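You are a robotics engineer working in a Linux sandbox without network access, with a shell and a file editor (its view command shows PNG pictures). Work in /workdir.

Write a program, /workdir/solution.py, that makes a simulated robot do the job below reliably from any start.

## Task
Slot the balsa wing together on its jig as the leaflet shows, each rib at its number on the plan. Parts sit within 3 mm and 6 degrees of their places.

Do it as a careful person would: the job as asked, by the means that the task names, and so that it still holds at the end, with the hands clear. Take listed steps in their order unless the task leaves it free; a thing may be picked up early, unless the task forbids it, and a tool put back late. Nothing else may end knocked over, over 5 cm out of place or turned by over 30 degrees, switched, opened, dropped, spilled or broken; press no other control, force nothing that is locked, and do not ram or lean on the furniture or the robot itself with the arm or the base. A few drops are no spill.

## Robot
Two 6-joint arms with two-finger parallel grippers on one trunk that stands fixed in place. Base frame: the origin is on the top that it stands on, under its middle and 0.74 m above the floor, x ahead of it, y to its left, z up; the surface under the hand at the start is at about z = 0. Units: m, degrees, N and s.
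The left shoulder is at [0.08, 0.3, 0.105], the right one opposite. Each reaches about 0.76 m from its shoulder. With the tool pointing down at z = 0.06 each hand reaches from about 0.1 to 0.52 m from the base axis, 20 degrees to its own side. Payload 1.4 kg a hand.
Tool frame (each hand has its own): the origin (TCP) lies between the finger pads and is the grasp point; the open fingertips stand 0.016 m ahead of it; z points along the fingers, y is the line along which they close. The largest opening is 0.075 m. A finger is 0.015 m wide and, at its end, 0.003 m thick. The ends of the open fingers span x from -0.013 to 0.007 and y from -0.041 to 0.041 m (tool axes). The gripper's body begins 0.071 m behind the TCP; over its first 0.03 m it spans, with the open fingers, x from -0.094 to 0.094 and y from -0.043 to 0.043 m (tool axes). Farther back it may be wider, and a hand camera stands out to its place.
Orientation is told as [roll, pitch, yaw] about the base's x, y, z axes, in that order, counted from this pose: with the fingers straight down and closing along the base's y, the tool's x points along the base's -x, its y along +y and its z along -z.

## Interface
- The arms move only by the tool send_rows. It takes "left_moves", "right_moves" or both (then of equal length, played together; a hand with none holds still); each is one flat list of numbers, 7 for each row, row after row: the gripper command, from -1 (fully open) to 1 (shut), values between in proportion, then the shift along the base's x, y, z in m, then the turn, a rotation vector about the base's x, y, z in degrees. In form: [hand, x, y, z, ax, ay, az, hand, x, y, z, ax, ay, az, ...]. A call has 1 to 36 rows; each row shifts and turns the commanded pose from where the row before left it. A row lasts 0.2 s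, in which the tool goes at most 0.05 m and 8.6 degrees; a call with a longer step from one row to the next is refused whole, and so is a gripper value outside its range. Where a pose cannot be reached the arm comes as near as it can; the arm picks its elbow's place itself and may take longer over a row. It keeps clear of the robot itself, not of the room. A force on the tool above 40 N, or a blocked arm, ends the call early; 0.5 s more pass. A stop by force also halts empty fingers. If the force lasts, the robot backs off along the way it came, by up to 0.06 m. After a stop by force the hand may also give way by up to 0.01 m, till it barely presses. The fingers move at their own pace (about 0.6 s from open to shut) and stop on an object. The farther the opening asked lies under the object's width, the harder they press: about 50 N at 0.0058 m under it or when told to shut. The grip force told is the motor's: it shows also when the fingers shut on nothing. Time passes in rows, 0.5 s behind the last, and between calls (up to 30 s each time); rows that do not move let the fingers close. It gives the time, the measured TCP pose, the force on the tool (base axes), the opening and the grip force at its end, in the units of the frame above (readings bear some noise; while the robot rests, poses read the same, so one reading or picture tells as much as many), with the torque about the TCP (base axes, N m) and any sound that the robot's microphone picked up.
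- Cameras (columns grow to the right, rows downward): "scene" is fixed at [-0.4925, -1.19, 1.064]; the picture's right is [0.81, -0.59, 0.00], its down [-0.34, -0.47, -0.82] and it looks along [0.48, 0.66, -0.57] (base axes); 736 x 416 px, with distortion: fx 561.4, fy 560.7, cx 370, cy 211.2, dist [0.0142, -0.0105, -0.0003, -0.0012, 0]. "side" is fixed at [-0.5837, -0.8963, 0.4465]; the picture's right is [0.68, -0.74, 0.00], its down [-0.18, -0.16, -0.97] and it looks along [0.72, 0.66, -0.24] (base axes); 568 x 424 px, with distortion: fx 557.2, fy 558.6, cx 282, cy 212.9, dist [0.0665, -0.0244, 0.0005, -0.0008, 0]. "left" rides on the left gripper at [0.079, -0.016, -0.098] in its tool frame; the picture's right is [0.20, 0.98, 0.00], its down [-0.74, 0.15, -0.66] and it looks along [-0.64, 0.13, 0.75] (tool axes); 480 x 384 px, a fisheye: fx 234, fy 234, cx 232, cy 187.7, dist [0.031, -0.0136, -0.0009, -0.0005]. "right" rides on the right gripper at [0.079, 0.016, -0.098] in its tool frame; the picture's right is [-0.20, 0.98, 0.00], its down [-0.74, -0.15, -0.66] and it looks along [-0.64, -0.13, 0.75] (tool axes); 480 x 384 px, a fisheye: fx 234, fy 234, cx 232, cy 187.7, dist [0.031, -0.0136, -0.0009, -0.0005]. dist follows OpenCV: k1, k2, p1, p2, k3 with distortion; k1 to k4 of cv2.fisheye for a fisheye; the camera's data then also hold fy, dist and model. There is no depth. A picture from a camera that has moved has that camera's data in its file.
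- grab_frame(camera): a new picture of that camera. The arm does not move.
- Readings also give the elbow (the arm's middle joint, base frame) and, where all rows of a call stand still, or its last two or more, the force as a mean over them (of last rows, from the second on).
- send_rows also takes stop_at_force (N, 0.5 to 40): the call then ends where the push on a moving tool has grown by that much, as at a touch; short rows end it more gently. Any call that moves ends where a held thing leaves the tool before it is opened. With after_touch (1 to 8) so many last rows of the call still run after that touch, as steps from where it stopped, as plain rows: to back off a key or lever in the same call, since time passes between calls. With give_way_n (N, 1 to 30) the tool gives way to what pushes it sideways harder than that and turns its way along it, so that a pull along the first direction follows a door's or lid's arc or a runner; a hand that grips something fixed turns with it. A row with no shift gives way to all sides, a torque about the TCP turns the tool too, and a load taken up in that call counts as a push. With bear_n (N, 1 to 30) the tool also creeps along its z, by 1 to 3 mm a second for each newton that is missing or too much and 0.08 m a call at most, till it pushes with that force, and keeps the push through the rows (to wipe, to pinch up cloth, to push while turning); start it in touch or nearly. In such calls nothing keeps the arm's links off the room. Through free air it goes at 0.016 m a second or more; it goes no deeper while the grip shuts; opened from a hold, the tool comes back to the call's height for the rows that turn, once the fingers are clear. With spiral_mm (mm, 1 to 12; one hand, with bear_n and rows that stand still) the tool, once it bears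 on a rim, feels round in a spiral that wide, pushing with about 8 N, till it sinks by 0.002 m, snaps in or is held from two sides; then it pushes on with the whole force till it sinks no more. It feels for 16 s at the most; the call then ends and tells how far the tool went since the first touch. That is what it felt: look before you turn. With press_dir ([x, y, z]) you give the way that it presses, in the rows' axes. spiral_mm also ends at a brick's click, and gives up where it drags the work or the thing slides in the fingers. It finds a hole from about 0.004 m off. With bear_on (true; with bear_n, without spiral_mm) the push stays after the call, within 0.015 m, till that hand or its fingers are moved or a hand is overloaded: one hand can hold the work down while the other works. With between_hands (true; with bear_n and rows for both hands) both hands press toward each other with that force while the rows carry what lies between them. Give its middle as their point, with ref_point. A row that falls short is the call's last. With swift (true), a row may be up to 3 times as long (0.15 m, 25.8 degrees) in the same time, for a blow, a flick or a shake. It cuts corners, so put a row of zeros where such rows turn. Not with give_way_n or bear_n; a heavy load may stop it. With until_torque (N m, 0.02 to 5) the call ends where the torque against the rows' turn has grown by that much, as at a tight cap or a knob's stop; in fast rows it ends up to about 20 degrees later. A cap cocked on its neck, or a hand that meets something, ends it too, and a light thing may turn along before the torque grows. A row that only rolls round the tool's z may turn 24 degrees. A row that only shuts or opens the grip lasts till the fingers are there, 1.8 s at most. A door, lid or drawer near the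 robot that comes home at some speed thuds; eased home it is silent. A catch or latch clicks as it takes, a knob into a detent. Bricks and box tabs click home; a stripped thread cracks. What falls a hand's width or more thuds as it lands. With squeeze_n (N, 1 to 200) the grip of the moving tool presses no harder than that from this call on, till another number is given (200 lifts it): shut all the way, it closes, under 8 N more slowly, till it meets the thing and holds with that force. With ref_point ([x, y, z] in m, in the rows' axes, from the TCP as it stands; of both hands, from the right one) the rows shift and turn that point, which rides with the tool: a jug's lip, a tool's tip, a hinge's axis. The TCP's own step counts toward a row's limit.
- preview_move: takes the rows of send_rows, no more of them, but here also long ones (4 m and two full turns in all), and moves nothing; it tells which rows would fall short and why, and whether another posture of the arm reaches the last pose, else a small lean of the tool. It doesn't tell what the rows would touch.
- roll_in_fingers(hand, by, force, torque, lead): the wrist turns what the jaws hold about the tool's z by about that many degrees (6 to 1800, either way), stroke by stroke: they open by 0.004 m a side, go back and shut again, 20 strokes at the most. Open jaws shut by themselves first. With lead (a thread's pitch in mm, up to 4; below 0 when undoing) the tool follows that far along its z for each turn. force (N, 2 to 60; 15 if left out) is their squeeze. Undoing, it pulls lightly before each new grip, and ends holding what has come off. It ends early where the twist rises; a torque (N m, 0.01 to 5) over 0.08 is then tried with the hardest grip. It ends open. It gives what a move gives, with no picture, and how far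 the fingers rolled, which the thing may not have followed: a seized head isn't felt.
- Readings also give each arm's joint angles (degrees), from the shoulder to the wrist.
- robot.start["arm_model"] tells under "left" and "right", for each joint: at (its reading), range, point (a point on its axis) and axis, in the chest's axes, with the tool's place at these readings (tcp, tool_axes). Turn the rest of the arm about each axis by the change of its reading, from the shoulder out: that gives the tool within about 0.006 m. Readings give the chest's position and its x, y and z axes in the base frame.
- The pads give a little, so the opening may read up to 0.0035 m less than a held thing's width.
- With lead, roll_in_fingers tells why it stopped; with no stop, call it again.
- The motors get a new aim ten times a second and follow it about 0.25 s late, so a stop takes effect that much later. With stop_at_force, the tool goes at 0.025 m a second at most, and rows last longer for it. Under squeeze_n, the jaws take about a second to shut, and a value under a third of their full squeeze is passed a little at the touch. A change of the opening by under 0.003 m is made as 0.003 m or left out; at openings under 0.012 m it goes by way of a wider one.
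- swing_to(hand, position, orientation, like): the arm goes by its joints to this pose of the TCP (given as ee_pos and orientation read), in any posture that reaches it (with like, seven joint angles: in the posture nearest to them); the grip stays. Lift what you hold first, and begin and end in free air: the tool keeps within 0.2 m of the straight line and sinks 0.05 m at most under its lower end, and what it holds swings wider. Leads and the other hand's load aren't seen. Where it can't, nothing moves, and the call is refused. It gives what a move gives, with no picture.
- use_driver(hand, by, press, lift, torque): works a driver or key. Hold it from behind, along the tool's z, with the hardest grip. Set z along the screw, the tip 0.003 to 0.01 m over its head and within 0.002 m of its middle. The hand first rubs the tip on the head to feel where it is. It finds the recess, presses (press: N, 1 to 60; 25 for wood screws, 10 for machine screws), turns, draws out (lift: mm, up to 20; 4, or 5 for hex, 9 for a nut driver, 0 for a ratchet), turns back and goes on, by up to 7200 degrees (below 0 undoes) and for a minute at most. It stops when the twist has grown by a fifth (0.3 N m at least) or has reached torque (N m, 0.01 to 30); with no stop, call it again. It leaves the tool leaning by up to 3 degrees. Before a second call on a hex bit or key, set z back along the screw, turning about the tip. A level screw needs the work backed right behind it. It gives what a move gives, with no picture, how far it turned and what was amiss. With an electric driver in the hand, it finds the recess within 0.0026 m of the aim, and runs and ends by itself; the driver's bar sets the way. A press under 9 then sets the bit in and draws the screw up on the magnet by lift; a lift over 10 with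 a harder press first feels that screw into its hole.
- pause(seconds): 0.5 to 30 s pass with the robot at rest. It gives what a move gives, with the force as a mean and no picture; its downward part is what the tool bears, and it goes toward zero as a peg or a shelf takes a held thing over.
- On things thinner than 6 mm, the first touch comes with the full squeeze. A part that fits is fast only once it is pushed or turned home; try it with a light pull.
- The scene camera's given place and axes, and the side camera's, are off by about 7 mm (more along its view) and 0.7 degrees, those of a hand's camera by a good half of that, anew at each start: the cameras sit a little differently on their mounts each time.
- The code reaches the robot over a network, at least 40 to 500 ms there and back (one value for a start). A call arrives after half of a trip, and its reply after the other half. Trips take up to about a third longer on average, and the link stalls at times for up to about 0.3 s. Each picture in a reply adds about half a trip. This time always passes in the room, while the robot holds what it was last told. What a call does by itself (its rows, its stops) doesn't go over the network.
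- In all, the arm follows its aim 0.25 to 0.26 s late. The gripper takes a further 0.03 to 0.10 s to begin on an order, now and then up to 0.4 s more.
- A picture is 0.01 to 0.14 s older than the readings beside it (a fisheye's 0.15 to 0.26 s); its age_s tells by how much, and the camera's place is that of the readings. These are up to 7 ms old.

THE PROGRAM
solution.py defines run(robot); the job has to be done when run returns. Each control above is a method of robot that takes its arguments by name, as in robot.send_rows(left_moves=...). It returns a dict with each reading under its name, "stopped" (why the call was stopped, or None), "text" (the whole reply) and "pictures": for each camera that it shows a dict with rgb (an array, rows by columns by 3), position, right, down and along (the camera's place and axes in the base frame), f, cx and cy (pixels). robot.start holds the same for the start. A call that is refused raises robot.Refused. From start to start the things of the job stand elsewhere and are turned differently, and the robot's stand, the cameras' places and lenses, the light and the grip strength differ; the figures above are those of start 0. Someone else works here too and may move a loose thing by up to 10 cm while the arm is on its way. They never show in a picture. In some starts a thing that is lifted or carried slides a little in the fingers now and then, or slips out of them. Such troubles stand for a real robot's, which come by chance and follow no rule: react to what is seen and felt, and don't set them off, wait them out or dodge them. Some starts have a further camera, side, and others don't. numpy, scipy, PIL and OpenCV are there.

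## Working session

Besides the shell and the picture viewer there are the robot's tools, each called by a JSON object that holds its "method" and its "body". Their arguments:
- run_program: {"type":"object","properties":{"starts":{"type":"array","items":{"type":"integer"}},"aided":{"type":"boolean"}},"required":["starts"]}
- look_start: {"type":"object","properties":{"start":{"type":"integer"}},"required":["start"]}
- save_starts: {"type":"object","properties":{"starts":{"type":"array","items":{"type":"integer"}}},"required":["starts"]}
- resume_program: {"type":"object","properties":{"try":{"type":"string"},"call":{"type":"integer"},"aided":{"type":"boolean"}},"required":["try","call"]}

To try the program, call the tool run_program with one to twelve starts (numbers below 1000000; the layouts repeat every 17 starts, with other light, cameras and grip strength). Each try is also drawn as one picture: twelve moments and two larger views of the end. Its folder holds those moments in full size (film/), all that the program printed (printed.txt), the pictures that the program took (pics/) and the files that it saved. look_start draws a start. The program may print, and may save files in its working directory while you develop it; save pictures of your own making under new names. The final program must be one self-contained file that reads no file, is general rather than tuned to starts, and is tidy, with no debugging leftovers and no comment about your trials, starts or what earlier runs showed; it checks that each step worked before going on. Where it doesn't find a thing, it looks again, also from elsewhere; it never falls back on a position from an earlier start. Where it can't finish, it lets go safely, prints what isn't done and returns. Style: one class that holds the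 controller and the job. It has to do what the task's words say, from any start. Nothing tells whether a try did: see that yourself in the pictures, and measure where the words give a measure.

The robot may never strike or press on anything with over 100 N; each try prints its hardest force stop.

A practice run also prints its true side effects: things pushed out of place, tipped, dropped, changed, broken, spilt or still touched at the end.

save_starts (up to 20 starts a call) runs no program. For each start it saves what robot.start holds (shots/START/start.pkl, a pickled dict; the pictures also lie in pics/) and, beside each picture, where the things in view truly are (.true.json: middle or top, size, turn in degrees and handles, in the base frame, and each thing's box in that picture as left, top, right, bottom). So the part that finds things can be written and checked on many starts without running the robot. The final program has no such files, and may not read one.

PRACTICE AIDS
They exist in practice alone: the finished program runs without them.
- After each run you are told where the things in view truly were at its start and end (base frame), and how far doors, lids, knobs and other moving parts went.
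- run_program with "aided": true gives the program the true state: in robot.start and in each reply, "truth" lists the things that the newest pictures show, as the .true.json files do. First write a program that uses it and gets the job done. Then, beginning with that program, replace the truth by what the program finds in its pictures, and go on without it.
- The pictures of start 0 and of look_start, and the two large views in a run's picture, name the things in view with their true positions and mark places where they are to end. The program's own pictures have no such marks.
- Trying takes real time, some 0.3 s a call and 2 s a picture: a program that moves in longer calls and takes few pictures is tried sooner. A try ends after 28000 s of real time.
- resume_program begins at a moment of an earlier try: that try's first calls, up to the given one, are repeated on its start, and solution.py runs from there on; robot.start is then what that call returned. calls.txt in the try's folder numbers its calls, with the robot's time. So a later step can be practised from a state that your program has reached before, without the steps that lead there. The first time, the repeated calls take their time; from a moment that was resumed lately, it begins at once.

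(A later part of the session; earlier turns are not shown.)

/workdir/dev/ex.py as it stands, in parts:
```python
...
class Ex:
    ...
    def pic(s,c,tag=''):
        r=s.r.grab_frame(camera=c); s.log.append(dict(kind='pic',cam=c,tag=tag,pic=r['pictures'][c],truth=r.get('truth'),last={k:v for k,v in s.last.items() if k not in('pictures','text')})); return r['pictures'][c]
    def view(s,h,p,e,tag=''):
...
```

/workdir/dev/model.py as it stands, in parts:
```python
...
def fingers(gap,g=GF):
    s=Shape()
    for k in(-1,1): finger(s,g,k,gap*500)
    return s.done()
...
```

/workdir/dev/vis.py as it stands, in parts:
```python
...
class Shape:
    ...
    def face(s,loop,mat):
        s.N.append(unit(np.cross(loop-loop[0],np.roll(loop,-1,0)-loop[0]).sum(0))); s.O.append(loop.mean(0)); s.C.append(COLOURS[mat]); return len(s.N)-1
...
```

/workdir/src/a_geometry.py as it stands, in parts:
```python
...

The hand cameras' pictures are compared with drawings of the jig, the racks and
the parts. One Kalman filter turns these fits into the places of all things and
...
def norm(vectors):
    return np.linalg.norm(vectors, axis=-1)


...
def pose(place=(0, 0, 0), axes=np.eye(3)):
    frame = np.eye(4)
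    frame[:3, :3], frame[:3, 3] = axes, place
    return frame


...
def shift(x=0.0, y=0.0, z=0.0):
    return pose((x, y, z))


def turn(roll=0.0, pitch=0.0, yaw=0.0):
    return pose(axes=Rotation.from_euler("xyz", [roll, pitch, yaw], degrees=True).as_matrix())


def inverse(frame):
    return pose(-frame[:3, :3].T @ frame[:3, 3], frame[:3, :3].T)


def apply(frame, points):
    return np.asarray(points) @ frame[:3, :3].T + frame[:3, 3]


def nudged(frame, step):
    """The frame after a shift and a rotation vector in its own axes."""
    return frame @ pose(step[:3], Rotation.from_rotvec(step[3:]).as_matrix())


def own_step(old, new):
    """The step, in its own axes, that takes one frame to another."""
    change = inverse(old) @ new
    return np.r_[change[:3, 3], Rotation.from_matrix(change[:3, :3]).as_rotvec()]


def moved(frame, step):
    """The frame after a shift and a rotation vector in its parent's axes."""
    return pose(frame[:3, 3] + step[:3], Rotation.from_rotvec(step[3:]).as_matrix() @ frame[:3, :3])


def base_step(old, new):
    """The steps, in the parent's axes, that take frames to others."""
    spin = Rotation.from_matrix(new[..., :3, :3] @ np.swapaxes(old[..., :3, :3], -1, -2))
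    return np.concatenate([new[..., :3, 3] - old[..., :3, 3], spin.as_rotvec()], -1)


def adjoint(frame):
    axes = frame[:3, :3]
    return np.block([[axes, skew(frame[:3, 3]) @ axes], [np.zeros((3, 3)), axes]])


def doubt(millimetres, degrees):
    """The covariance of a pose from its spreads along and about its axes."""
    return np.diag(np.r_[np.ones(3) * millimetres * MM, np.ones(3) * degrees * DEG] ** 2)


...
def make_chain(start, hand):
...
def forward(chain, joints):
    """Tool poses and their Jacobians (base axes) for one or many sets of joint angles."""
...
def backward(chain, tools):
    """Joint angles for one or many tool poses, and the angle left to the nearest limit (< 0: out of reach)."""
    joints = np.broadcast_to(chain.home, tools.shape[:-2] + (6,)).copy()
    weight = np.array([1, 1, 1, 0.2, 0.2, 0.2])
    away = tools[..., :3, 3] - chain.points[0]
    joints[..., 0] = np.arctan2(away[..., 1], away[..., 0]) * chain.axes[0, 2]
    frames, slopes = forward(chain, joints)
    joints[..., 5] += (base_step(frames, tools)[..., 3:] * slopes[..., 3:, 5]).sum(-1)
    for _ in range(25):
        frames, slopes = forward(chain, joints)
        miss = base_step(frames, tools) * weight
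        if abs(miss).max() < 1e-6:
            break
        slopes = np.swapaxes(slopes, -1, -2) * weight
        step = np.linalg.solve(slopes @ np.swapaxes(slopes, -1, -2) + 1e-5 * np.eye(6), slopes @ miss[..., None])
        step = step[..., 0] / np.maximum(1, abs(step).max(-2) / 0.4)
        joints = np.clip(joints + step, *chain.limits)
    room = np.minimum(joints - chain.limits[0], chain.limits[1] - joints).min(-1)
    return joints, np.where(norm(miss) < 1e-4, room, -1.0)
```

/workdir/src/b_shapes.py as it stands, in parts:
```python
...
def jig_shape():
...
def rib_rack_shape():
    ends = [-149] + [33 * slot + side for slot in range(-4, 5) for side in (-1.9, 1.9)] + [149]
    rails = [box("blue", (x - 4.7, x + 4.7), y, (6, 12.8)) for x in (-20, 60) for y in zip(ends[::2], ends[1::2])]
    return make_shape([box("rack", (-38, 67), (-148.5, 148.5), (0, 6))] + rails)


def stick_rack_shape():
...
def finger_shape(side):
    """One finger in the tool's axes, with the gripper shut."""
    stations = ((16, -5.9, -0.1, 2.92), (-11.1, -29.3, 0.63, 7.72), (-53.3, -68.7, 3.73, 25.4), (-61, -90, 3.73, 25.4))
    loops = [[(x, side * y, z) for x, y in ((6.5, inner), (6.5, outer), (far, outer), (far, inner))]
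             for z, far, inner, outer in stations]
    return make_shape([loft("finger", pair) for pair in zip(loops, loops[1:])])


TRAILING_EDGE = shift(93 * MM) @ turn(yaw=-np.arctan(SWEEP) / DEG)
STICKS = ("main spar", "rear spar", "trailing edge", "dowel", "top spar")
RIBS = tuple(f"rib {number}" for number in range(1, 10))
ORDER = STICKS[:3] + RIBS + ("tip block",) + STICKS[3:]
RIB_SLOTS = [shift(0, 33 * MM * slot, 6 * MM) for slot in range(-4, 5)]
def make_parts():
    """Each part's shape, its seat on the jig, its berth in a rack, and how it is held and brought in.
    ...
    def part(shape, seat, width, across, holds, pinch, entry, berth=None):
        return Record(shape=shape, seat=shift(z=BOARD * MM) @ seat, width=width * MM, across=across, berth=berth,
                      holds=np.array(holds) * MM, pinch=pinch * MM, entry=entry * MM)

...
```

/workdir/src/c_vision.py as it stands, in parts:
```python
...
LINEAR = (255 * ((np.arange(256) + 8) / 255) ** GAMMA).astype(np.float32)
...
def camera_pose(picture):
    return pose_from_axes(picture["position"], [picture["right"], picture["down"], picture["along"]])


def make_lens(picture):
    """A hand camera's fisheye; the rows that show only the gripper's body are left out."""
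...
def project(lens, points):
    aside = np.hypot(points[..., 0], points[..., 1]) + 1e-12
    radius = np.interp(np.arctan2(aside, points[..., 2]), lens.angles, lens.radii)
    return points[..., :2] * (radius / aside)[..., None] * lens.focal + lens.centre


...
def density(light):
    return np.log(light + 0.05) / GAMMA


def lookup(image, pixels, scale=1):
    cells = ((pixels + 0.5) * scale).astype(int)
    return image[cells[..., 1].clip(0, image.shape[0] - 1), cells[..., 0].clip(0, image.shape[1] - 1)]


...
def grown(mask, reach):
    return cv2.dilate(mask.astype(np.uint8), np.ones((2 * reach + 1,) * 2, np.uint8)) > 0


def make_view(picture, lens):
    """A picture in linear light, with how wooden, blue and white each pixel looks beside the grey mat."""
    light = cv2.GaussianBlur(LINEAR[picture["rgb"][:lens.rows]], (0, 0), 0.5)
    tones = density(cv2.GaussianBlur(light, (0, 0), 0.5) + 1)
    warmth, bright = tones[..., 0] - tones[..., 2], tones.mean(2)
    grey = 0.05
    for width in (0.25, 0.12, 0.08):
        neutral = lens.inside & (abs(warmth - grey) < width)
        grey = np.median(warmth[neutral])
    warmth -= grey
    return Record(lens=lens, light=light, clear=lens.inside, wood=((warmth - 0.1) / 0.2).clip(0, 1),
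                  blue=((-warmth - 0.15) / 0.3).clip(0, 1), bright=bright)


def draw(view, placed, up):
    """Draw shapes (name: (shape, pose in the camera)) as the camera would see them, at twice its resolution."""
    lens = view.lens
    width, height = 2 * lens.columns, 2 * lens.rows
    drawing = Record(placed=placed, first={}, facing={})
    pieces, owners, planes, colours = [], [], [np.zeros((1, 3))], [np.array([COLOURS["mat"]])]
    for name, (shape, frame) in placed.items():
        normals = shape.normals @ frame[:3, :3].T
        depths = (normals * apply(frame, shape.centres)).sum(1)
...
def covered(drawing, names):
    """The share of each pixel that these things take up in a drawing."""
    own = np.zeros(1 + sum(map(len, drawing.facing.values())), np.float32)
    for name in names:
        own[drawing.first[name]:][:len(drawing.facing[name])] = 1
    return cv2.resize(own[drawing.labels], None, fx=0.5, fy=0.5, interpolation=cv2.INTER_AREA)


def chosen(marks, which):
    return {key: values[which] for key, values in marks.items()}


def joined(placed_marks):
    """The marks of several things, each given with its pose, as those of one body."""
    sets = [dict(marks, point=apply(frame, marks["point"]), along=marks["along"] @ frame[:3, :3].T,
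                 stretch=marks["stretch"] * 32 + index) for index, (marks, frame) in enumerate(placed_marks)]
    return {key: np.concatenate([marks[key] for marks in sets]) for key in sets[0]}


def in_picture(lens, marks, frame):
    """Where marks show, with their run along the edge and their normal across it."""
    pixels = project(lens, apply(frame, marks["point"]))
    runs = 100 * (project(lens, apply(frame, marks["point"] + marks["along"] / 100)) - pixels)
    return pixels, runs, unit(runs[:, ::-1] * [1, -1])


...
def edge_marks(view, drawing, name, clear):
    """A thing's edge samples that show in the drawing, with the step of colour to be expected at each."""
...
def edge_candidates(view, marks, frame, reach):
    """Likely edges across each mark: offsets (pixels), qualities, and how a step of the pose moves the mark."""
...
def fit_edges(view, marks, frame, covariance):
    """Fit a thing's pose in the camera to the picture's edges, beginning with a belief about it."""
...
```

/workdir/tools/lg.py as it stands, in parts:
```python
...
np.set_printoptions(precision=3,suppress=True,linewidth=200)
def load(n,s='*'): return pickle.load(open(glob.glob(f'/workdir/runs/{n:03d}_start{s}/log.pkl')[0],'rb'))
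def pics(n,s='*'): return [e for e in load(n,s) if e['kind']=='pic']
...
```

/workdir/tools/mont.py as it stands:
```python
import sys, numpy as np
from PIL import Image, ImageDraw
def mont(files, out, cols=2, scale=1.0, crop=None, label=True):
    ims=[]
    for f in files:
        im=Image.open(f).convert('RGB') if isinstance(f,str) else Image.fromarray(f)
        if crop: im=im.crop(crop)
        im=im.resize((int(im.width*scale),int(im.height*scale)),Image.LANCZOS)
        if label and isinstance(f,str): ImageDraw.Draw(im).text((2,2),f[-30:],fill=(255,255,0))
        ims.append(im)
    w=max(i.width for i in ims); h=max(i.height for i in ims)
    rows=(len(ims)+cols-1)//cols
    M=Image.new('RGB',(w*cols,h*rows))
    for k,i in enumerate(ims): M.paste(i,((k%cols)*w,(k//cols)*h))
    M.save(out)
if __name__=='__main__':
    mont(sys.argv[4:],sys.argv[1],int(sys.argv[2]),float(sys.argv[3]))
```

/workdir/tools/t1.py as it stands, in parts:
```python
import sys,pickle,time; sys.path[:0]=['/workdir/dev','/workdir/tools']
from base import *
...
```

View /workdir/v/m.png

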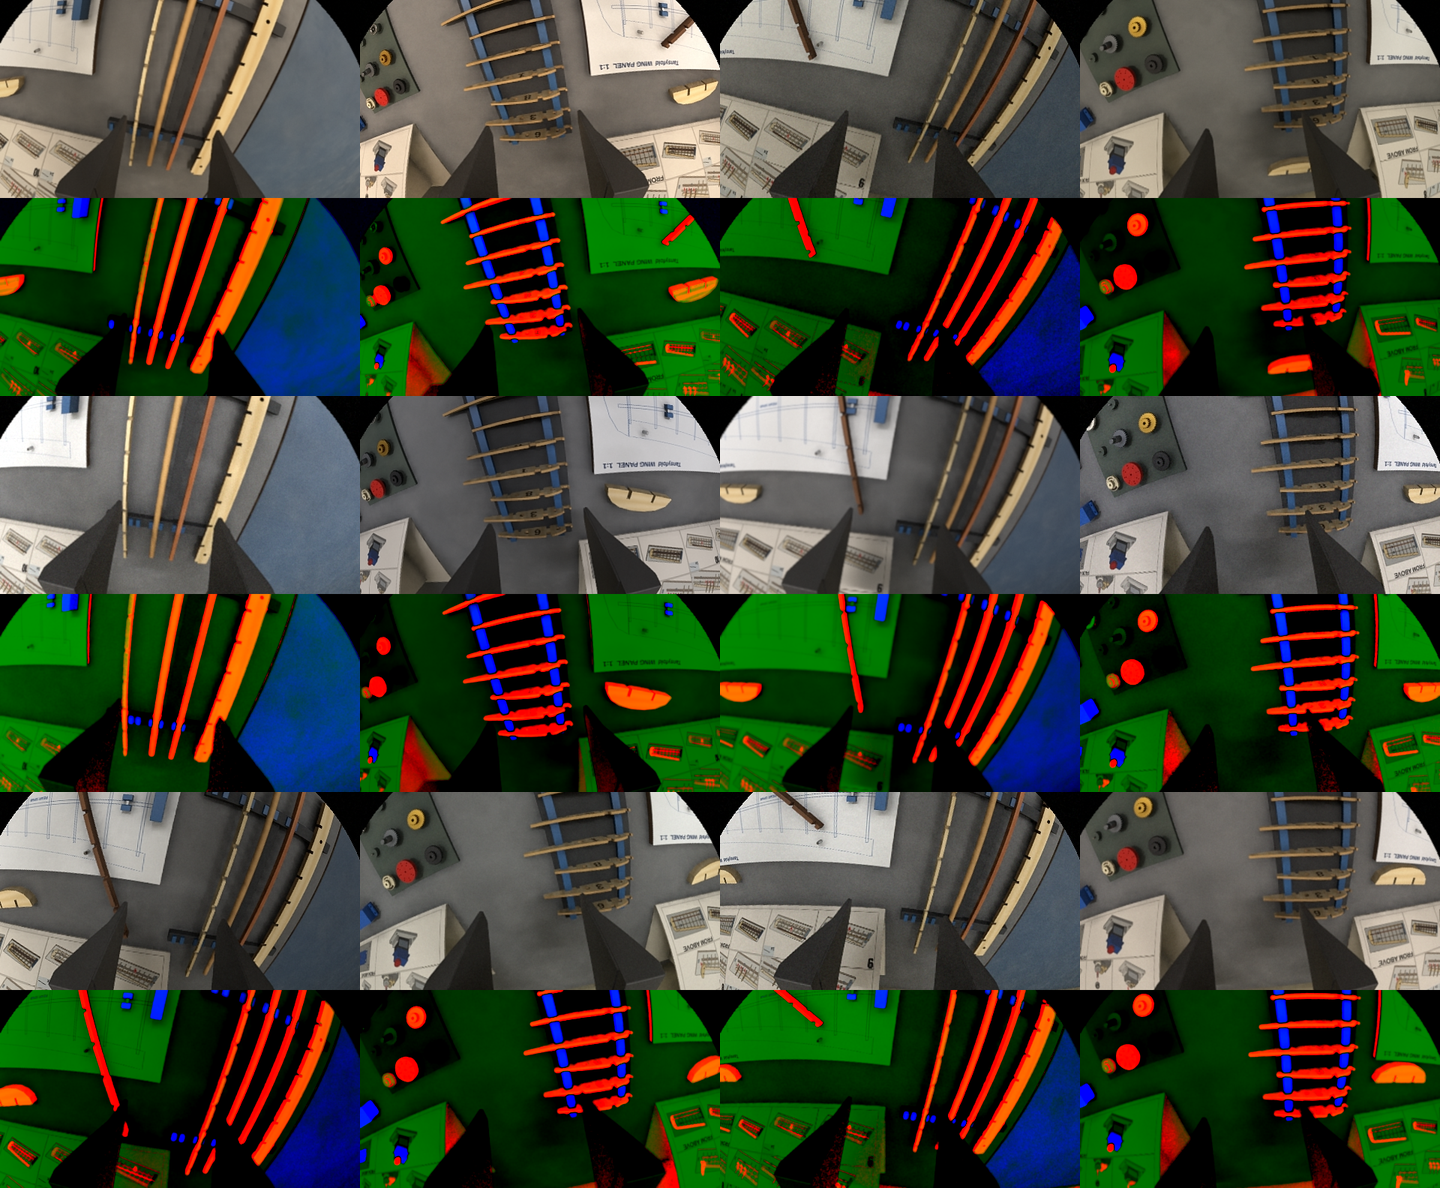

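```bash
cd /workdir && python - <<'E'
import re
s=open('src/c_vision.py').read()
old=s[s.index('def make_view'):s.index('def draw(')]
new='''def traits(warmth, dimness):
    """How wooden, how blue and how white a colour is."""
    wood, blue = ((warmth - 0.1) / 0.2).clip(0, 1), ((-warmth - 0.15) / 0.3).clip(0, 1)
    return np.stack([wood, blue, ((0.6 - dimness) / 0.25).clip(0, 1) * (1 - wood - blue)], -1).astype(np.float32)


def make_view(picture, lens):
    light = cv2.GaussianBlur(LINEAR[picture["rgb"][:lens.rows]], (0, 0), 0.5)
    tones = density(cv2.GaussianBlur(light, (0, 0), 0.5) + 1)
    warmth, brightness = tones[..., 0] - tones[..., 2] - 0.05, tones.mean(2)
    for width in (0.25, 0.12, 0.08):
        grey = lens.inside & (abs(warmth) < width)
        warmth -= np.median(warmth[grey])
    return Record(lens=lens, light=light, traits=traits(warmth, np.percentile(brightness[grey], 97) - brightness))


'''
s=s.replace(old,new)
s+='''def wood_gain(view, drawing, name):
    """How much better (in pixels) the picture's wood is explained with a thing drawn in than without it."""
    gain = covered(drawing, [name]) * (2 * view.traits[..., 0] - 1)
    return np.where(view.explained, gain.clip(max=0), gain)[view.clear].sum()


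# --------------------------------------------------------------- top views

def make_grid(x, y, cell):
    places = np.stack(np.meshgrid(np.arange(*x, cell), np.arange(*y, cell)), -1)
    return Record(places=places, origin=places[0, 0], cell=cell)


def from_above(placed, grid):
    """The height and the colour of the topmost face over each cell."""
    faces = [(apply(frame, loop), colour) for shape, frame in placed
             for loop, colour, rise in zip(shape.loops, shape.colours, shape.normals @ frame[2, :3]) if rise > 0.3]
    chart = np.full(grid.places.shape[:2] + (4,), (0, *COLOURS["mat"]), np.float32)
    for loop, colour in sorted(faces, key=lambda face: face[0][:, 2].max()):
        corners = np.round((loop[:, :2] - grid.origin) / grid.cell * 16).astype(np.int32)
        cv2.fillPoly(chart, [corners], (loop[:, 2].max(), *colour), shift=4)
    return chart[..., 0].copy(), chart[..., 1:]


def mosaic(views, grid, heights):
    """The traits that the views show at these heights over the grid, and where any was seen that isn't known wood."""
    points = np.dstack([grid.places, heights])
    total, weight = np.zeros(heights.shape + (3,), np.float32), np.zeros(heights.shape, np.float32)
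    for view in views:
        seen = apply(inverse(view.camera), points)
        pixels = project(view.lens, seen)
        steep = (view.camera[2, 3] - heights) / norm(seen)
        trust = lookup(view.clear & ~view.explained, pixels) * (steep > 0.4) * steep ** 4
        total += lookup(view.traits, pixels) * trust[..., None]
        weight += trust
    return total / (weight[..., None] + 1e-9), (weight > 0).astype(np.float32)


def likely_places(placed, chart, known, grid, channels, count):
    """The level poses at which these shapes explain a mosaic better than chance does, best first."""
    half = int(max(norm(apply(frame, shape.corners)[:, :2]).max() for shape, frame in placed) / grid.cell) + 8
    span = (-(half + 1 / 3) * grid.cell, (half + 0.5) * grid.cell)
    heights, colours = from_above(placed, make_grid(span, span, grid.cell / 3))
    model = cv2.GaussianBlur(traits(np.log(colours[..., 0] / colours[..., 2]), -np.log(colours).mean(2)), (0, 0), 2)
    model, near = (1.5 * model[1::3, 1::3, channels]).clip(0, 1), grown(heights > 0, 12)[1::3, 1::3, None]
    kernels = np.dstack([2 * (model - 0.15), (0.15 ** 2 - model ** 2).sum(2)]) * near
    layers = cv2.split(np.dstack([chart[..., channels] * known[..., None], known]))
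    found = []
    for yaw in np.arange(0, 360, 2 if half * grid.cell > 0.15 else 5):
        turned = cv2.warpAffine(kernels, cv2.getRotationMatrix2D((half, half), -yaw, 1), kernels.shape[:2])
        scores = sum(cv2.filter2D(layer, -1, kernel, borderType=cv2.BORDER_CONSTANT)
                     for layer, kernel in zip(layers, cv2.split(turned)))
        for _ in range(3):
            cell = np.unravel_index(scores.argmax(), scores.shape)
            found.append((scores[cell], shift(*grid.places[cell]) @ turn(yaw=yaw)))
            scores[norm(grid.places - grid.places[cell]) < 0.03] = 0
    best = []
    for score, frame in sorted(found, key=lambda item: -item[0]):
        steps = [own_step(frame, other) for other in best]
        if score > 0 and len(best) < count and all(norm(s[:3]) > 0.03 or norm(s[3:]) > 30 * DEG for s in steps):
            best.append(frame)
    return best


'''
open('src/c_vision.py','w').write(s)
E
cat > src/d_builder.py <<'E'
# ------------------------------------------------------------- the builder

FIXTURES = ("jig", "rib rack", "stick rack")
TABLE = ((0.08, 0.72), (-0.6, 0.6))
SLACK = np.array([0.15, 0.06, 0.06, 0.1, 0.1, 0.1]) * DEG
SHAKE = np.array([0.5, 0.8, -0.8, 1.3, 1.3, 1.3]) * DEG
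FULL_GAP = 75 * MM
HEADROOM = 55 * MM


class WingBuilder:
    """The controller and the job. A step that goes wrong raises RuntimeError and is tried anew."""

    def __init__(self, robot):
        self.robot, self.reading = robot, robot.start
        self.parts = make_parts()
        self.shapes = {name: part.shape for name, part in self.parts.items()}
        self.shapes.update(zip(FIXTURES, (jig_shape(), rib_rack_shape(), stick_rack_shape())))
        self.fingers = {side: finger_shape(side) for side in (-1, 1)}
        self.fine_grid, self.coarse_grid = make_grid(*TABLE, 1 * MM), make_grid(*TABLE, 4 * MM)
        unknowns = [f"{hand} {kind}" for hand in HANDS for kind in ("offset", "slack", "camera")] + list(self.shapes)
        self.blocks = {name: slice(6 * index, 6 * index + 6) for index, name in enumerate(unknowns)}
        self.covariance = np.zeros((6 * len(unknowns),) * 2)
        self.things, self.arms = {}, {}
        for hand in HANDS:
            picture, tool = robot.start["pictures"][hand], self.read_tool(hand)
            chain, mount = make_chain(robot.start, hand), inverse(tool) @ camera_pose(picture)
            self.arms[hand] = Record(chain=chain, lens=make_lens(picture), mount=mount, joints=chain.home,
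                                     offset=np.zeros(6), slack=np.zeros(6), trim=np.zeros(6), command=tool,
                                     gap=FULL_GAP, parked=False)
            self.believe(f"{hand} camera", hand, mount, doubt(2.5, 0.3))
            self.renew(f"{hand} offset", np.eye(6) * (2 * DEG) ** 2)
            self.renew(f"{hand} slack", np.diag(SLACK ** 2))

    # ---- what is known

    def renew(self, name, covariance):
        block = self.blocks[name]
        self.covariance[block], self.covariance[:, block] = 0, 0
        self.covariance[block, block] = covariance

    def loosen(self, name, covariance):
        self.covariance[self.blocks[name], self.blocks[name]] += covariance

    def believe(self, name, parent, frame, covariance):
        """Take a thing to be at this pose in a fixture's or a hand's axes (None: the base's)."""
        self.things[name] = Record(parent=parent, frame=frame)
        self.renew(name, covariance)

    def locate(self, name):
        """A pose in the base, and the step in its own axes that a change of each unknown makes."""
        slopes = np.zeros((6, len(self.covariance)))
        if name is None:
            return np.eye(4), slopes
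        if name in HANDS:
            arm = self.arms[name]
            tool, jacobian = forward(arm.chain, arm.joints + arm.offset + arm.slack)
            for kind in ("offset", "slack"):
                slopes[:, self.blocks[f"{name} {kind}"]] = adjoint(pose(axes=tool[:3, :3].T)) @ jacobian
            return tool, slopes
        thing = self.things[name]
        parent, slopes = self.locate(thing.parent)
        slopes = adjoint(inverse(thing.frame)) @ slopes
        slopes[:, self.blocks[name]] += np.eye(6)
        return parent @ thing.frame, slopes

    def relate(self, name, other):
        (frame, slopes), (origin, origin_slopes) = self.locate(name), self.locate(other)
        frame = inverse(origin) @ frame
        return frame, slopes - adjoint(inverse(frame)) @ origin_slopes

    def where(self, name, other=None):
        return self.relate(name, other)[0]

    def carried_by(self, parent):
        return [name for name in ORDER if name in self.things and self.things[name].parent == parent]

    def absorb(self, slopes, firmness, pull, floor):
        """One update of the filter by a fit, which is trusted no further than the floor."""
        across = self.covariance @ slopes.T
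        gain = across @ np.linalg.inv(np.eye(6) + firmness @ (slopes @ across + floor))
        change = gain @ pull
        self.covariance -= gain @ firmness @ across.T
        self.covariance = (self.covariance + self.covariance.T) / 2
        for name, thing in self.things.items():
            thing.frame = nudged(thing.frame, change[self.blocks[name]])
        for hand, arm in self.arms.items():
            arm.offset += change[self.blocks[f"{hand} offset"]]
            arm.slack += change[self.blocks[f"{hand} slack"]]

    def heights(self, without=None):
        """The height of what stands on the table, over the fine grid."""
        names = [name for name in self.shapes if name in self.things and name != without]
        return from_above([(self.shapes[name], self.where(name)) for name in names], self.fine_grid)[0]

    def height_at(self, heights, points):
        return lookup(heights, (points[..., :2] - self.fine_grid.origin) / self.fine_grid.cell)

    # ---- seeing

    def sketch(self, view, trial=None):
        """Draw the fingers and all known things, or in their stead those on trial (name: (shape, pose in the base))."""
        camera = f"{view.hand} camera"
        placed = {name: (shape, self.where(name, camera)) for name, shape in self.shapes.items() if name in self.things}
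        for side, shape in self.fingers.items():
            placed[side] = shape, self.where(view.hand, camera) @ shift(y=side * view.gap / 2)
        base = self.where(None, camera)
        placed.update({name: (shape, base @ frame) for name, (shape, frame) in (trial or {}).items()})
        drawing = draw(view, placed, base[:3, 2])
        view.clear = view.lens.inside & ~grown(covered(drawing, self.fingers) > 0, 4)
        return drawing

    def marks_of(self, view, drawing, names, frame):
        """The marks of drawn things, as those of one body with this pose in the camera."""
        found = [(edge_marks(view, drawing, name, view.lens.inside if name in self.fingers else view.clear),
                  inverse(frame) @ drawing.placed[name][1]) for name in names]
        found = [item for item in found if item[0]]
        return joined(found) if found else None

    def measure(self, view, name, marks, floor, least=0.45):
        """Fit marks that ride on a thing, and learn from the fit if it is a good one."""
        if not marks:
            return None
        frame, slopes = self.relate(name, f"{view.hand} camera")
        fit = fit_edges(view, marks, frame, slopes @ self.covariance @ slopes.T + floor)
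        fit.good = fit.match > least and fit.surprise < 6 and fit.size > 8
        if fit.good:
            self.absorb(slopes, fit.firmness, fit.pull, floor)
        return fit

    def track(self, view):
        camera = f"{view.hand} camera"
        held = self.carried_by(view.hand)
        fixtures = sorted((name for name in FIXTURES if name in self.things),
                          key=lambda name: norm(self.where(name, view.hand)[:3, 3]))
        drawing = self.sketch(view)
        for name in fixtures[:1]:
            marks = self.marks_of(view, drawing, [name] + self.carried_by(name), drawing.placed[name][1])
            self.measure(view, name, marks, doubt(0.3, 0.1))
            drawing = self.sketch(view)
        view.fits = {}
        if not held:
            marks = self.marks_of(view, drawing, self.fingers, self.where(view.hand, camera))
            marks = marks and chosen(marks, marks["point"][:, 2] > -45 * MM)
            view.fits[view.hand] = self.measure(view, view.hand, marks, doubt(0.4, 0.5))
        for name in fixtures + [name for name in ORDER if name in self.things]:
            if norm(drawing.placed[name][1][:3, 3]) < 0.4:
                view.fits[name] = self.measure(view, name, edge_marks(view, drawing, name, view.clear), doubt(0.1, 0.04))
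        view.camera = self.where(camera)
        view.drawing = drawing
        view.explained = grown(covered(drawing, [name for name in ORDER if name in self.things]) > 0, 2)

    def look(self, hand):
        arm = self.arms[hand]
        picture = self.robot.grab_frame(camera=hand)["pictures"][hand]
        arm.joints = backward(arm.chain, camera_pose(picture) @ inverse(arm.mount))[0]
        view = make_view(picture, arm.lens)
        view.hand, view.gap = hand, self.reading[f"{hand}_finger_gap"]
        self.track(view)
        return view

    def try_place(self, view, members, frame, covariance):
        """Fit a group (name: (shape, pose in the group)) from a guessed pose, without believing in it."""
        fit = None
        for share in (1, 0.3, 0.05):
            drawing = self.sketch(view, {name: (shape, frame @ own) for name, (shape, own) in members.items()})
            seen = inverse(view.camera) @ frame
            marks = self.marks_of(view, drawing, members, seen)
            if not marks:
                return None
            fit = fit_edges(view, marks, seen, covariance * share)
            frame = view.camera @ fit.frame
        fit.place, fit.drawing = frame, drawing
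        return fit

    # ---- moving

    def read_tool(self, hand):
        return shift(*self.reading[f"{hand}_ee_pos"]) @ turn(*self.reading[f"{hand}_orientation"]) @ DOWN

    def send(self, hand, commands, rest=2, **options):
        """Play commanded poses, one a row, and some rows of rest."""
        arm = self.arms[hand]
        poses = [arm.command, *commands]
        poses = np.array(poses + poses[-1:] * rest)
        rows = np.insert(base_step(poses[:-1], poses[1:]) / np.repeat([1, DEG], 3), 0, 1 - 2 * arm.gap / FULL_GAP, 1)
        arm.command, arm.parked, trouble = poses[-1], False, None
        for first in range(0, len(rows), 36):
            self.reading = self.robot.send_rows(**{f"{hand}_moves": rows[first:first + 36].ravel().tolist()}, **options)
            trouble = self.reading["stopped"] or ("out of reach" in self.reading["text"] and "a move fell short")
            if trouble:
                arm.command = self.read_tool(hand)
                break
        arm.joints, arm.slack = backward(arm.chain, self.read_tool(hand))[0], np.zeros(6)
        self.renew(f"{hand} slack", np.diag(SLACK ** 2))
        self.loosen(f"{hand} offset", np.eye(6) * (0.01 * DEG) ** 2)
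        if trouble:
            raise RuntimeError(f"the {hand} arm stopped: {trouble}")

    def commands_for(self, hand, tools, shake=0):
        """What to command so that the tool truly gets to these poses; a shake to and fro frees the joints' friction."""
        arm = self.arms[hand]
        joints = backward(arm.chain, np.array([moved(tool, arm.trim) for tool in tools]))[0] - arm.offset
        joints += (shake * (-1) ** np.arange(len(tools)))[:, None] * SHAKE
        return forward(arm.chain, joints.clip(arm.chain.limits[0] + DEG, arm.chain.limits[1] - DEG))[0]

    def move(self, hand, *tools, speed=1.0, rest=2):
        """Go through these poses on straight lines, turning the way that the wrist can."""
        arm = self.arms[hand]
        corners = np.array([arm.command, *self.commands_for(hand, tools)])
        joints = backward(arm.chain, corners)[0]
        commands = []
        for start, end, first, last in zip(corners, corners[1:], joints, joints[1:]):
            share = np.linspace(0, 1, 21)[:, None]
            frames = forward(arm.chain, first + (last - first) * share)[0]
            spin = 20 * norm(base_step(frames[:-1], frames[1:])[:, 3:]).max()
            count = int(max(norm(end[:3, 3] - start[:3, 3]) / 0.035, spin / (8 * DEG)) / speed) + 1
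            share = np.linspace(0, 1, count + 1)[1:, None]
            frames = forward(arm.chain, first + (last - first) * share)[0]
            frames[:, :3, 3] = start[:3, 3] + (end[:3, 3] - start[:3, 3]) * share
            commands += list(frames)
        self.send(hand, commands, rest)

    def settle(self, hand, tool):
        self.send(hand, self.commands_for(hand, [tool] * 15, np.r_[0, np.linspace(1.5, 0, 14)]))

    def park(self, hand):
        if not self.arms[hand].parked:
            shoulder = self.arms[hand].chain.points[0]
            tool = self.where(hand)
            self.move(hand, shift(z=max(0, HEADROOM + FINGERTIP - tool[2, 3])) @ tool,
                      shift(shoulder[0] + 0.2, shoulder[1] * 1.1, 0.14) @ DOWN)
            self.arms[hand].parked = True

    def other(self, hand):
        return HANDS[hand == HANDS[0]]

    # ---- finding things

    def find_fixture(self, name, members, views, channels):
        """Find a fixture, filled with these members, in a mosaic of views and fit it in the last of them."""
        view, grid = views[-1], self.coarse_grid
        members = {name: (self.shapes[name], np.eye(4)), **members}
        chart, known = mosaic(views, grid, np.full(grid.places.shape[:2], 15 * MM))
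        fits = [self.try_place(view, members, frame, doubt(8, 2.5))
                for frame in likely_places(list(members.values()), chart, known, grid, channels, 4)]
        fits = [fit for fit in fits if fit and fit.match > 0.5 and fit.size > 60]
        if not fits:
            return False
        fit = max(fits, key=lambda fit: fit.size * (fit.match - 0.4))
        if name not in self.things:
            level = shift(*fit.place[:2, 3]) @ turn(yaw=np.arctan2(fit.place[1, 0], fit.place[0, 0]) / DEG)
            self.believe(name, None, level, doubt((30, 30, 1), (0.1, 0.1, 8)))
        for floor in (doubt(6, 2), doubt(2, 0.6), doubt(0.7, 0.2)):
            frame, slopes = self.relate(name, f"{view.hand} camera")
            self.absorb(slopes, fit.firmness, fit.firmness @ own_step(frame, fit.frame), floor)
        return True

    def calibrate(self, hand):
        """Find the jig between the arms and learn this arm's errors from several looks at it."""
        side = np.sign(self.arms[hand].chain.points[0, 1])
        self.park(self.other(hand))
        for x, y in ((0.26, 0.06), (0.24, -0.02), (0.26, 0.2), (0.34, 0.1), (0.2, 0.1), (0.3, 0.35)):
            self.move(hand, shift(x, side * y, 0.12) @ DOWN)
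            view = self.look(hand)
            if self.find_fixture("jig", {}, [view], [1, 2]):
                self.track(view)
                break
        else:
            raise RuntimeError("the jig isn't to be seen")
        views = [view]
        for x, y, z, yaw, gap in ((0, 0.08, 0.07, 0, 20), (0.04, 0.04, 0.08, -45, 50), (0.04, 0.05, 0.11, -90, 20)):
            self.arms[hand].gap = gap * MM
            self.move(hand, self.where("jig") @ shift(x, side * y, z) @ turn(yaw=side * yaw) @ DOWN)
            views.append(self.look(hand))
        return views

    def survey(self):
        for hand in HANDS:
            side = np.sign(self.arms[hand].chain.points[0, 1])
            self.calibrate(hand)
            self.arms[hand].gap = FULL_GAP
            for x, y, z, yaw in ((0.38, 0.1, 0.1, -20), (0.39, 0.3, 0.125, 0), (0.36, 0.22, 0.13, -90), (0.27, 0.3, 0.15, 0)):
                self.move(hand, shift(x, side * y, z) @ turn(yaw=side * yaw) @ DOWN)
                self.look(hand)

    def run(self):
        self.survey()


def run(robot):
    WingBuilder(robot).run()
E
cat > dev/debug.py <<'E'
"""Development wrapper: logs, snapshots, truth comparison."""
import os; os.environ['OMP_NUM_THREADS']='1'; os.environ['OPENBLAS_NUM_THREADS']='1'
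import sys,pickle,copy,time,traceback,glob
import numpy as np, cv2
cv2.setNumThreads(1)
try:
    from threadpoolctl import threadpool_limits; threadpool_limits(1)
except Exception: pass
import wing
from wing import *
np.set_printoptions(precision=2,suppress=True,linewidth=220)
STATIC=('robot','parts','shapes','fingers','fine_grid','coarse_grid','out','hull')
def mmdeg(s): return np.asarray(s)/np.repeat([MM,DEG],3)
class Tap:
    def __init__(s,r): s.r=r; s.start=r.start; s.Refused=r.Refused; s.n=0; s.truth={}; s.f=open('log.pkl','wb'); s.note('start',{},r.start)
    def note(s,k,a,r):
        for t in r.get('truth') or []: s.truth[t['name']]=t
        r=dict(r)
        if k!='start' and r.get('pictures'): r['pictures']={c:{**p,'rgb':None} for c,p in r['pictures'].items()}
        s.dump(dict(kind=k,n=s.n,args=a,r=r))
    def dump(s,e): pickle.dump(e,s.f); s.f.flush()
    def __getattr__(s,k):
        def f(**a):
            s.n+=1; r=getattr(s.r,k)(**a); s.note(k,a,r); return r
        return f
def snapshot(b):
    d={k:v for k,v in b.__dict__.items() if k not in STATIC and k not in('arms','views')}
    d['reading']={k:v for k,v in d['reading'].items() if k!='pictures'}
    d['arms']={h:{k:v for k,v in a.__dict__.items() if k!='lens'} for h,a in b.arms.items()}
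    d['blur']={h:getattr(a.lens,'blur',None) for h,a in b.arms.items()}
    return copy.deepcopy(d)
def restore(b,d):
    d=copy.deepcopy(d)
    for h,a in d.pop('arms').items(): b.arms[h].__dict__.update(a)
    for h,x in d.pop('blur').items():
        if x: b.arms[h].lens.blur=x
    b.__dict__.update(d)
def entries(run,start='*'):
    d=glob.glob(f'/workdir/runs/{run:03d}_start{start}')[0]; out=[]
    with open(d+'/log.pkl','rb') as f:
        while True:
            try: e=pickle.load(f)
            except Exception: break
            e['dir']=d; out.append(e)
    return out
def withpic(e):
    r=dict(e['r'])
    if e['kind']=='grab_frame':
        c=e['args']['camera']; r['pictures']={c:{**r['pictures'][c],'rgb':cv2.imread(f"{e['dir']}/pics/{e['n']:03d}_{c}.png")[...,::-1].copy()}}
    return r
class Replay:
    Refused=ValueError
    def __init__(s,run,start='*'): s.E=entries(run,start); s.start=s.E[0]['r']; s.calls={e['n']:e for e in s.E if e['kind'] not in('start','snap')}; s.snaps={e['n']:e['d'] for e in s.E if e['kind']=='snap'}; s.n=0; s.truth={}
    def dump(s,e): pass
    def __getattr__(s,k):
        def f(**a):
            s.n+=1
            if s.n not in s.calls or s.calls[s.n]['kind']!=k: raise EOFError(f'replay diverged at {s.n} {k}')
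            r=withpic(s.calls[s.n])
            for t in r.get('truth') or []: s.truth[t['name']]=t
            return r
        return f
NUM='one two three four five six seven eight nine'.split()
TRUE={'main spar':'main spar','rear spar':'rear spar','trailing edge':'trailing edge strip','dowel':'leading edge dowel','top spar':'top spar','tip block':'wing tip block',**{f'rib {i+1}':f'number {n} rib' for i,n in enumerate(NUM)}}
def short(n): return ''.join(w[:2] for w in n.split())
class Dbg(WingBuilder):
    out=None
    def say(s,*a): print(f'[{s.robot.n}]',*a,file=s.out or sys.stdout,flush=True)
    def look(s,hand,*a,**k):
        s.robot.dump(dict(kind='snap',n=s.robot.n,d=snapshot(s)))
        v=super().look(hand,*a,**k)
        s.say('  look',hand[0],' '.join(f"{short(n)}:{f.match*100:.0f}/{f.size:.0f}"+(f"s{f.surprise:.0f}" if f.surprise>3 else '')+('' if f.good else '!') for n,f in v.fits.items() if f))
        return v
    def vs_truth(s,name):
        t=s.robot.truth.get(TRUE[name])
        if not t or name not in s.things: return None
        c=s.shapes[name].corners; return (apply(s.where(name),(c.min(0)+c.max(0))/2)-t['centre'])/MM
def overlay(b,v,rgb,k=2,trial=None):
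    d=b.sketch(v,trial); L=cv2.resize(d.labels.astype(np.float32),None,fx=k/2,fy=k/2,interpolation=cv2.INTER_NEAREST)
    im=cv2.resize(np.ascontiguousarray(rgb[:v.lens.rows]),None,fx=k,fy=k,interpolation=cv2.INTER_CUBIC)
    for n in d.placed:
        m=edge_marks(v,d,n,v.lens.inside if n in b.fingers else v.clear)
        if not m: continue
        T=d.placed[n][1]; off,q,_=edge_candidates(v,m,T,2); h=(q/(1+(off/.7)**2)**2).max(1)
        for p,x in zip(in_picture(v.lens,m,T)[0],h): cv2.circle(im,tuple(int(a) for a in((p+.5)*k-.5)*16),7*k,(0,255,0) if x>.5 else (255,255,0) if x>.15 else (255,0,0),-1,cv2.LINE_AA,4)
    return np.ascontiguousarray(im[::-1,::-1])
def go(robot,job=None,resume=None,cls=Dbg):
    t=time.process_time(); w=time.time()
    if resume:
        old=Replay(*resume[:2]); now=robot.start
        class P:
            start=old.start; Refused=robot.Refused
            def __getattr__(s,k): return getattr(robot,k)
        b=cls(Tap(P())); restore(b,old.snaps[resume[2]]); b.robot.n=resume[2]
    else: b=cls(Tap(robot))
    b.out=open('dbg.txt','w')
    try: (job or cls.run)(b)
    except Exception: traceback.print_exc(file=sys.stdout); traceback.print_exc(file=b.out)
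    b.robot.dump(dict(kind='snap',n=b.robot.n,d=snapshot(b)))
    print('calls',b.robot.n,'sim',b.reading['time_s'],'cpu',round(time.process_time()-t),'wall',round(time.time()-w)); b.out.close()
E
cat > mk <<'E'
#!/bin/sh
cd /workdir && cat src/[a-z]_*.py > dev/wing.py
E
chmod +x mk; ./mk; cat > solution.py <<'E'
import sys; sys.path.insert(0,'/workdir/dev')
from debug import *
def job(b):
    b.survey()
    print(b.where('jig')[:3,3]*1e3,[(a.offset/DEG) for a in b.arms.values()])
def run(robot): go(robot,job)
E
df -h /workdir | tail -1
```

```text
/dev/vda        252G  1.8G   80G   3% /
```

{"method": "run_program", "body": {"starts": [9], "aided": true}}

```text
start 9: the program ran to its end; ended at 65 s after 34 calls; force stops 0; side effects: none; picture: runs/008_start9/film.png
truly, at the start (base frame, m): number one rib middle [0.388, -0.229, 0.018], turned 180.0 degrees; number two rib middle [0.289, -0.226, 0.018], turned -180.0 degrees; number three rib middle [0.454, -0.224, 0.018], turned 180.0 degrees; number four rib middle [0.223, -0.222, 0.018], turned -180.0 degrees; number five rib middle [0.355, -0.22, 0.018], turned -180.0 degrees; number six rib middle [0.487, -0.217, 0.018], turned -180.0 degrees; number seven rib middle [0.256, -0.215, 0.018], turned -180.0 degrees; number eight rib middle [0.421, -0.213, 0.018], turned -180.0 degrees; number nine rib middle [0.322, -0.211, 0.018], turned -180.0 degrees; main spar middle [0.292, 0.214, 0.019], turned 13.0 degrees; rear spar middle [0.381, 0.354, 0.018], turned 0.0 degrees; trailing edge strip middle [0.38, 0.472, 0.016], turned 6.0 degrees; leading edge dowel middle [0.383, 0.386, 0.016], turned 0.0 degrees; top spar middle [0.383, 0.42, 0.016], turned 0.0 degrees; wing tip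 block middle [0.454, 0.011, 0.008], turned 0.0 degrees; black gear middle [0.343, -0.41, 0.019], turned -90.0 degrees
truly, at the end (base frame, m): number one rib middle [0.388, -0.229, 0.018], turned 180.0 degrees; number two rib middle [0.289, -0.226, 0.018], turned -180.0 degrees; number three rib middle [0.454, -0.224, 0.018], turned 180.0 degrees; number four rib middle [0.223, -0.222, 0.018], turned -180.0 degrees; number five rib middle [0.355, -0.22, 0.018], turned -180.0 degrees; number six rib middle [0.487, -0.217, 0.018], turned -180.0 degrees; number seven rib middle [0.256, -0.215, 0.018], turned -180.0 degrees; number eight rib middle [0.421, -0.213, 0.018], turned -180.0 degrees; number nine rib middle [0.322, -0.211, 0.018], turned -180.0 degrees; main spar middle [0.292, 0.214, 0.019], turned 13.0 degrees; rear spar middle [0.381, 0.354, 0.018], turned 0.0 degrees; trailing edge strip middle [0.38, 0.472, 0.016], turned 6.0 degrees; leading edge dowel middle [0.383, 0.386, 0.016], turned 0.0 degrees; top spar middle [0.383, 0.42, 0.016], turned 0.0 degrees; wing tip block middle [0.454, 0.011, 0.008], turned 0.0 degrees; brass gear middle [0.288, -0.41, 0.019], turned -90.0 degrees
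[262.22  87.84  -1.09] [array([ 0.63,  0.26,  0.17,  0.78, -0.62, -3.03]), array([-1.05,  0.61,  0.58,  3.18, -0.58, -0.72])]
calls 34 sim 64.9 cpu 15 wall 61
```

```bash
cd /workdir && cat runs/008_start9/dbg.txt; ls runs/008_start9/pics | grep png | tr '\n' ' '; head -8 runs/008_start9/calls.txt | cut -c1-200
```

```text
[3]   look l le:78/77
[5]   look l le:61/72 ji:67/357
[7]   look l le:68/75 ji:72/324
[9]   look l le:79/72 ji:80/149
[11]   look l le:57/76 ji:69/249
[13]   look l le:56/77 ji:66/127
[15]   look l le:74/78 ji:61/285
[17]   look l le:54/77 ji:65/255
[20]   look r ri:40/77s4! ji:78/204s3
[22]   look r ri:67/72s3 ji:67/298
[24]   look r ri:66/76 ji:70/308
[26]   look r ri:72/76 ji:71/182s3
[28]   look r ri:51/73 ji:71/148
[30]   look r ri:69/75
[32]   look r ri:80/74
[34]   look r ri:65/74
000_left.png 000_right.png 000_scene.png 000_side.png 004_left.png 007_left.png 009_left.png 012_left.png 014_left.png 017_left.png 019_left.png 022_left.png 025_right.png 029_right.png 031_right.png 034_right.png 036_right.png 039_right.png 041_right.png 044_right.png 1 2.5 s send_rows
2 5.2 s send_rows
3 5.4 s grab_frame
4 12.9 s send_rows
5 13.1 s grab_frame
6 15.8 s send_rows
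7 16.0 s grab_frame
8 18.6 s send_rows
```

```bash
cd /workdir && python - <<'E'
s=open('dev/debug.py').read()
s=s.replace("""            e['dir']=d; out.append(e)
""","""            e['dir']=d; out.append(e)
    files=sorted((f for f in glob.glob(d+'/pics/*.png') if not os.path.basename(f).startswith('000_')),key=lambda f:int(os.path.basename(f).split('_')[0]))
    g=[e for e in out if e['kind']=='grab_frame']
    for e,f in zip(g,files[len(files)-len(g):] if len(files)>=len(g) else files): e['file']=f
""").replace("""cv2.imread(f"{e['dir']}/pics/{e['n']:03d}_{c}.png")""","cv2.imread(e['file'])")
s+='''def at(run,start,n,R=None):
    """The builder just before the look that is call n, and that look."""
    R=R or Replay(run,start); b=Dbg(R); restore(b,R.snaps[n-1]); R.n=n-1; e=R.calls[n]; h=e['args']['camera']
    return b,h,withpic(e)['pictures'][h]['rgb']
'''
open('dev/debug.py','w').write(s)
E
cat > tools/ov.py <<'E'
import sys; sys.path[:0]=['/workdir/dev','/workdir/tools']
from debug import *
from mont import mont
# usage: ov.py run start scale raw|ov n n n
run,start,k=int(sys.argv[1]),sys.argv[2],int(sys.argv[3]); R=Replay(run,start); ims=[]
for n in map(int,sys.argv[5:]):
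    b,h,rgb=at(run,start,n,R)
    if sys.argv[4]=='ov': v=b.look(h); im=overlay(b,v,rgb,k)
    else: im=cv2.resize(np.ascontiguousarray(rgb[263::-1,::-1]),None,fx=k,fy=k,interpolation=cv2.INTER_CUBIC)
    cv2.putText(im,str(n),(5,20),0,.7,(255,255,0),2); ims.append(im)
mont(ims,'/workdir/v/m.png',min(len(ims),{1:3,2:2}.get(k,1)))
E
python tools/ov.py 8 9 2 ov 5 9 22 26
```

```text
[5]   look l le:61/72 ji:67/357
[9]   look l le:79/72 ji:80/149
[22]   look r ri:67/72s3 ji:67/298
[26]   look r ri:72/76 ji:71/182s3
```

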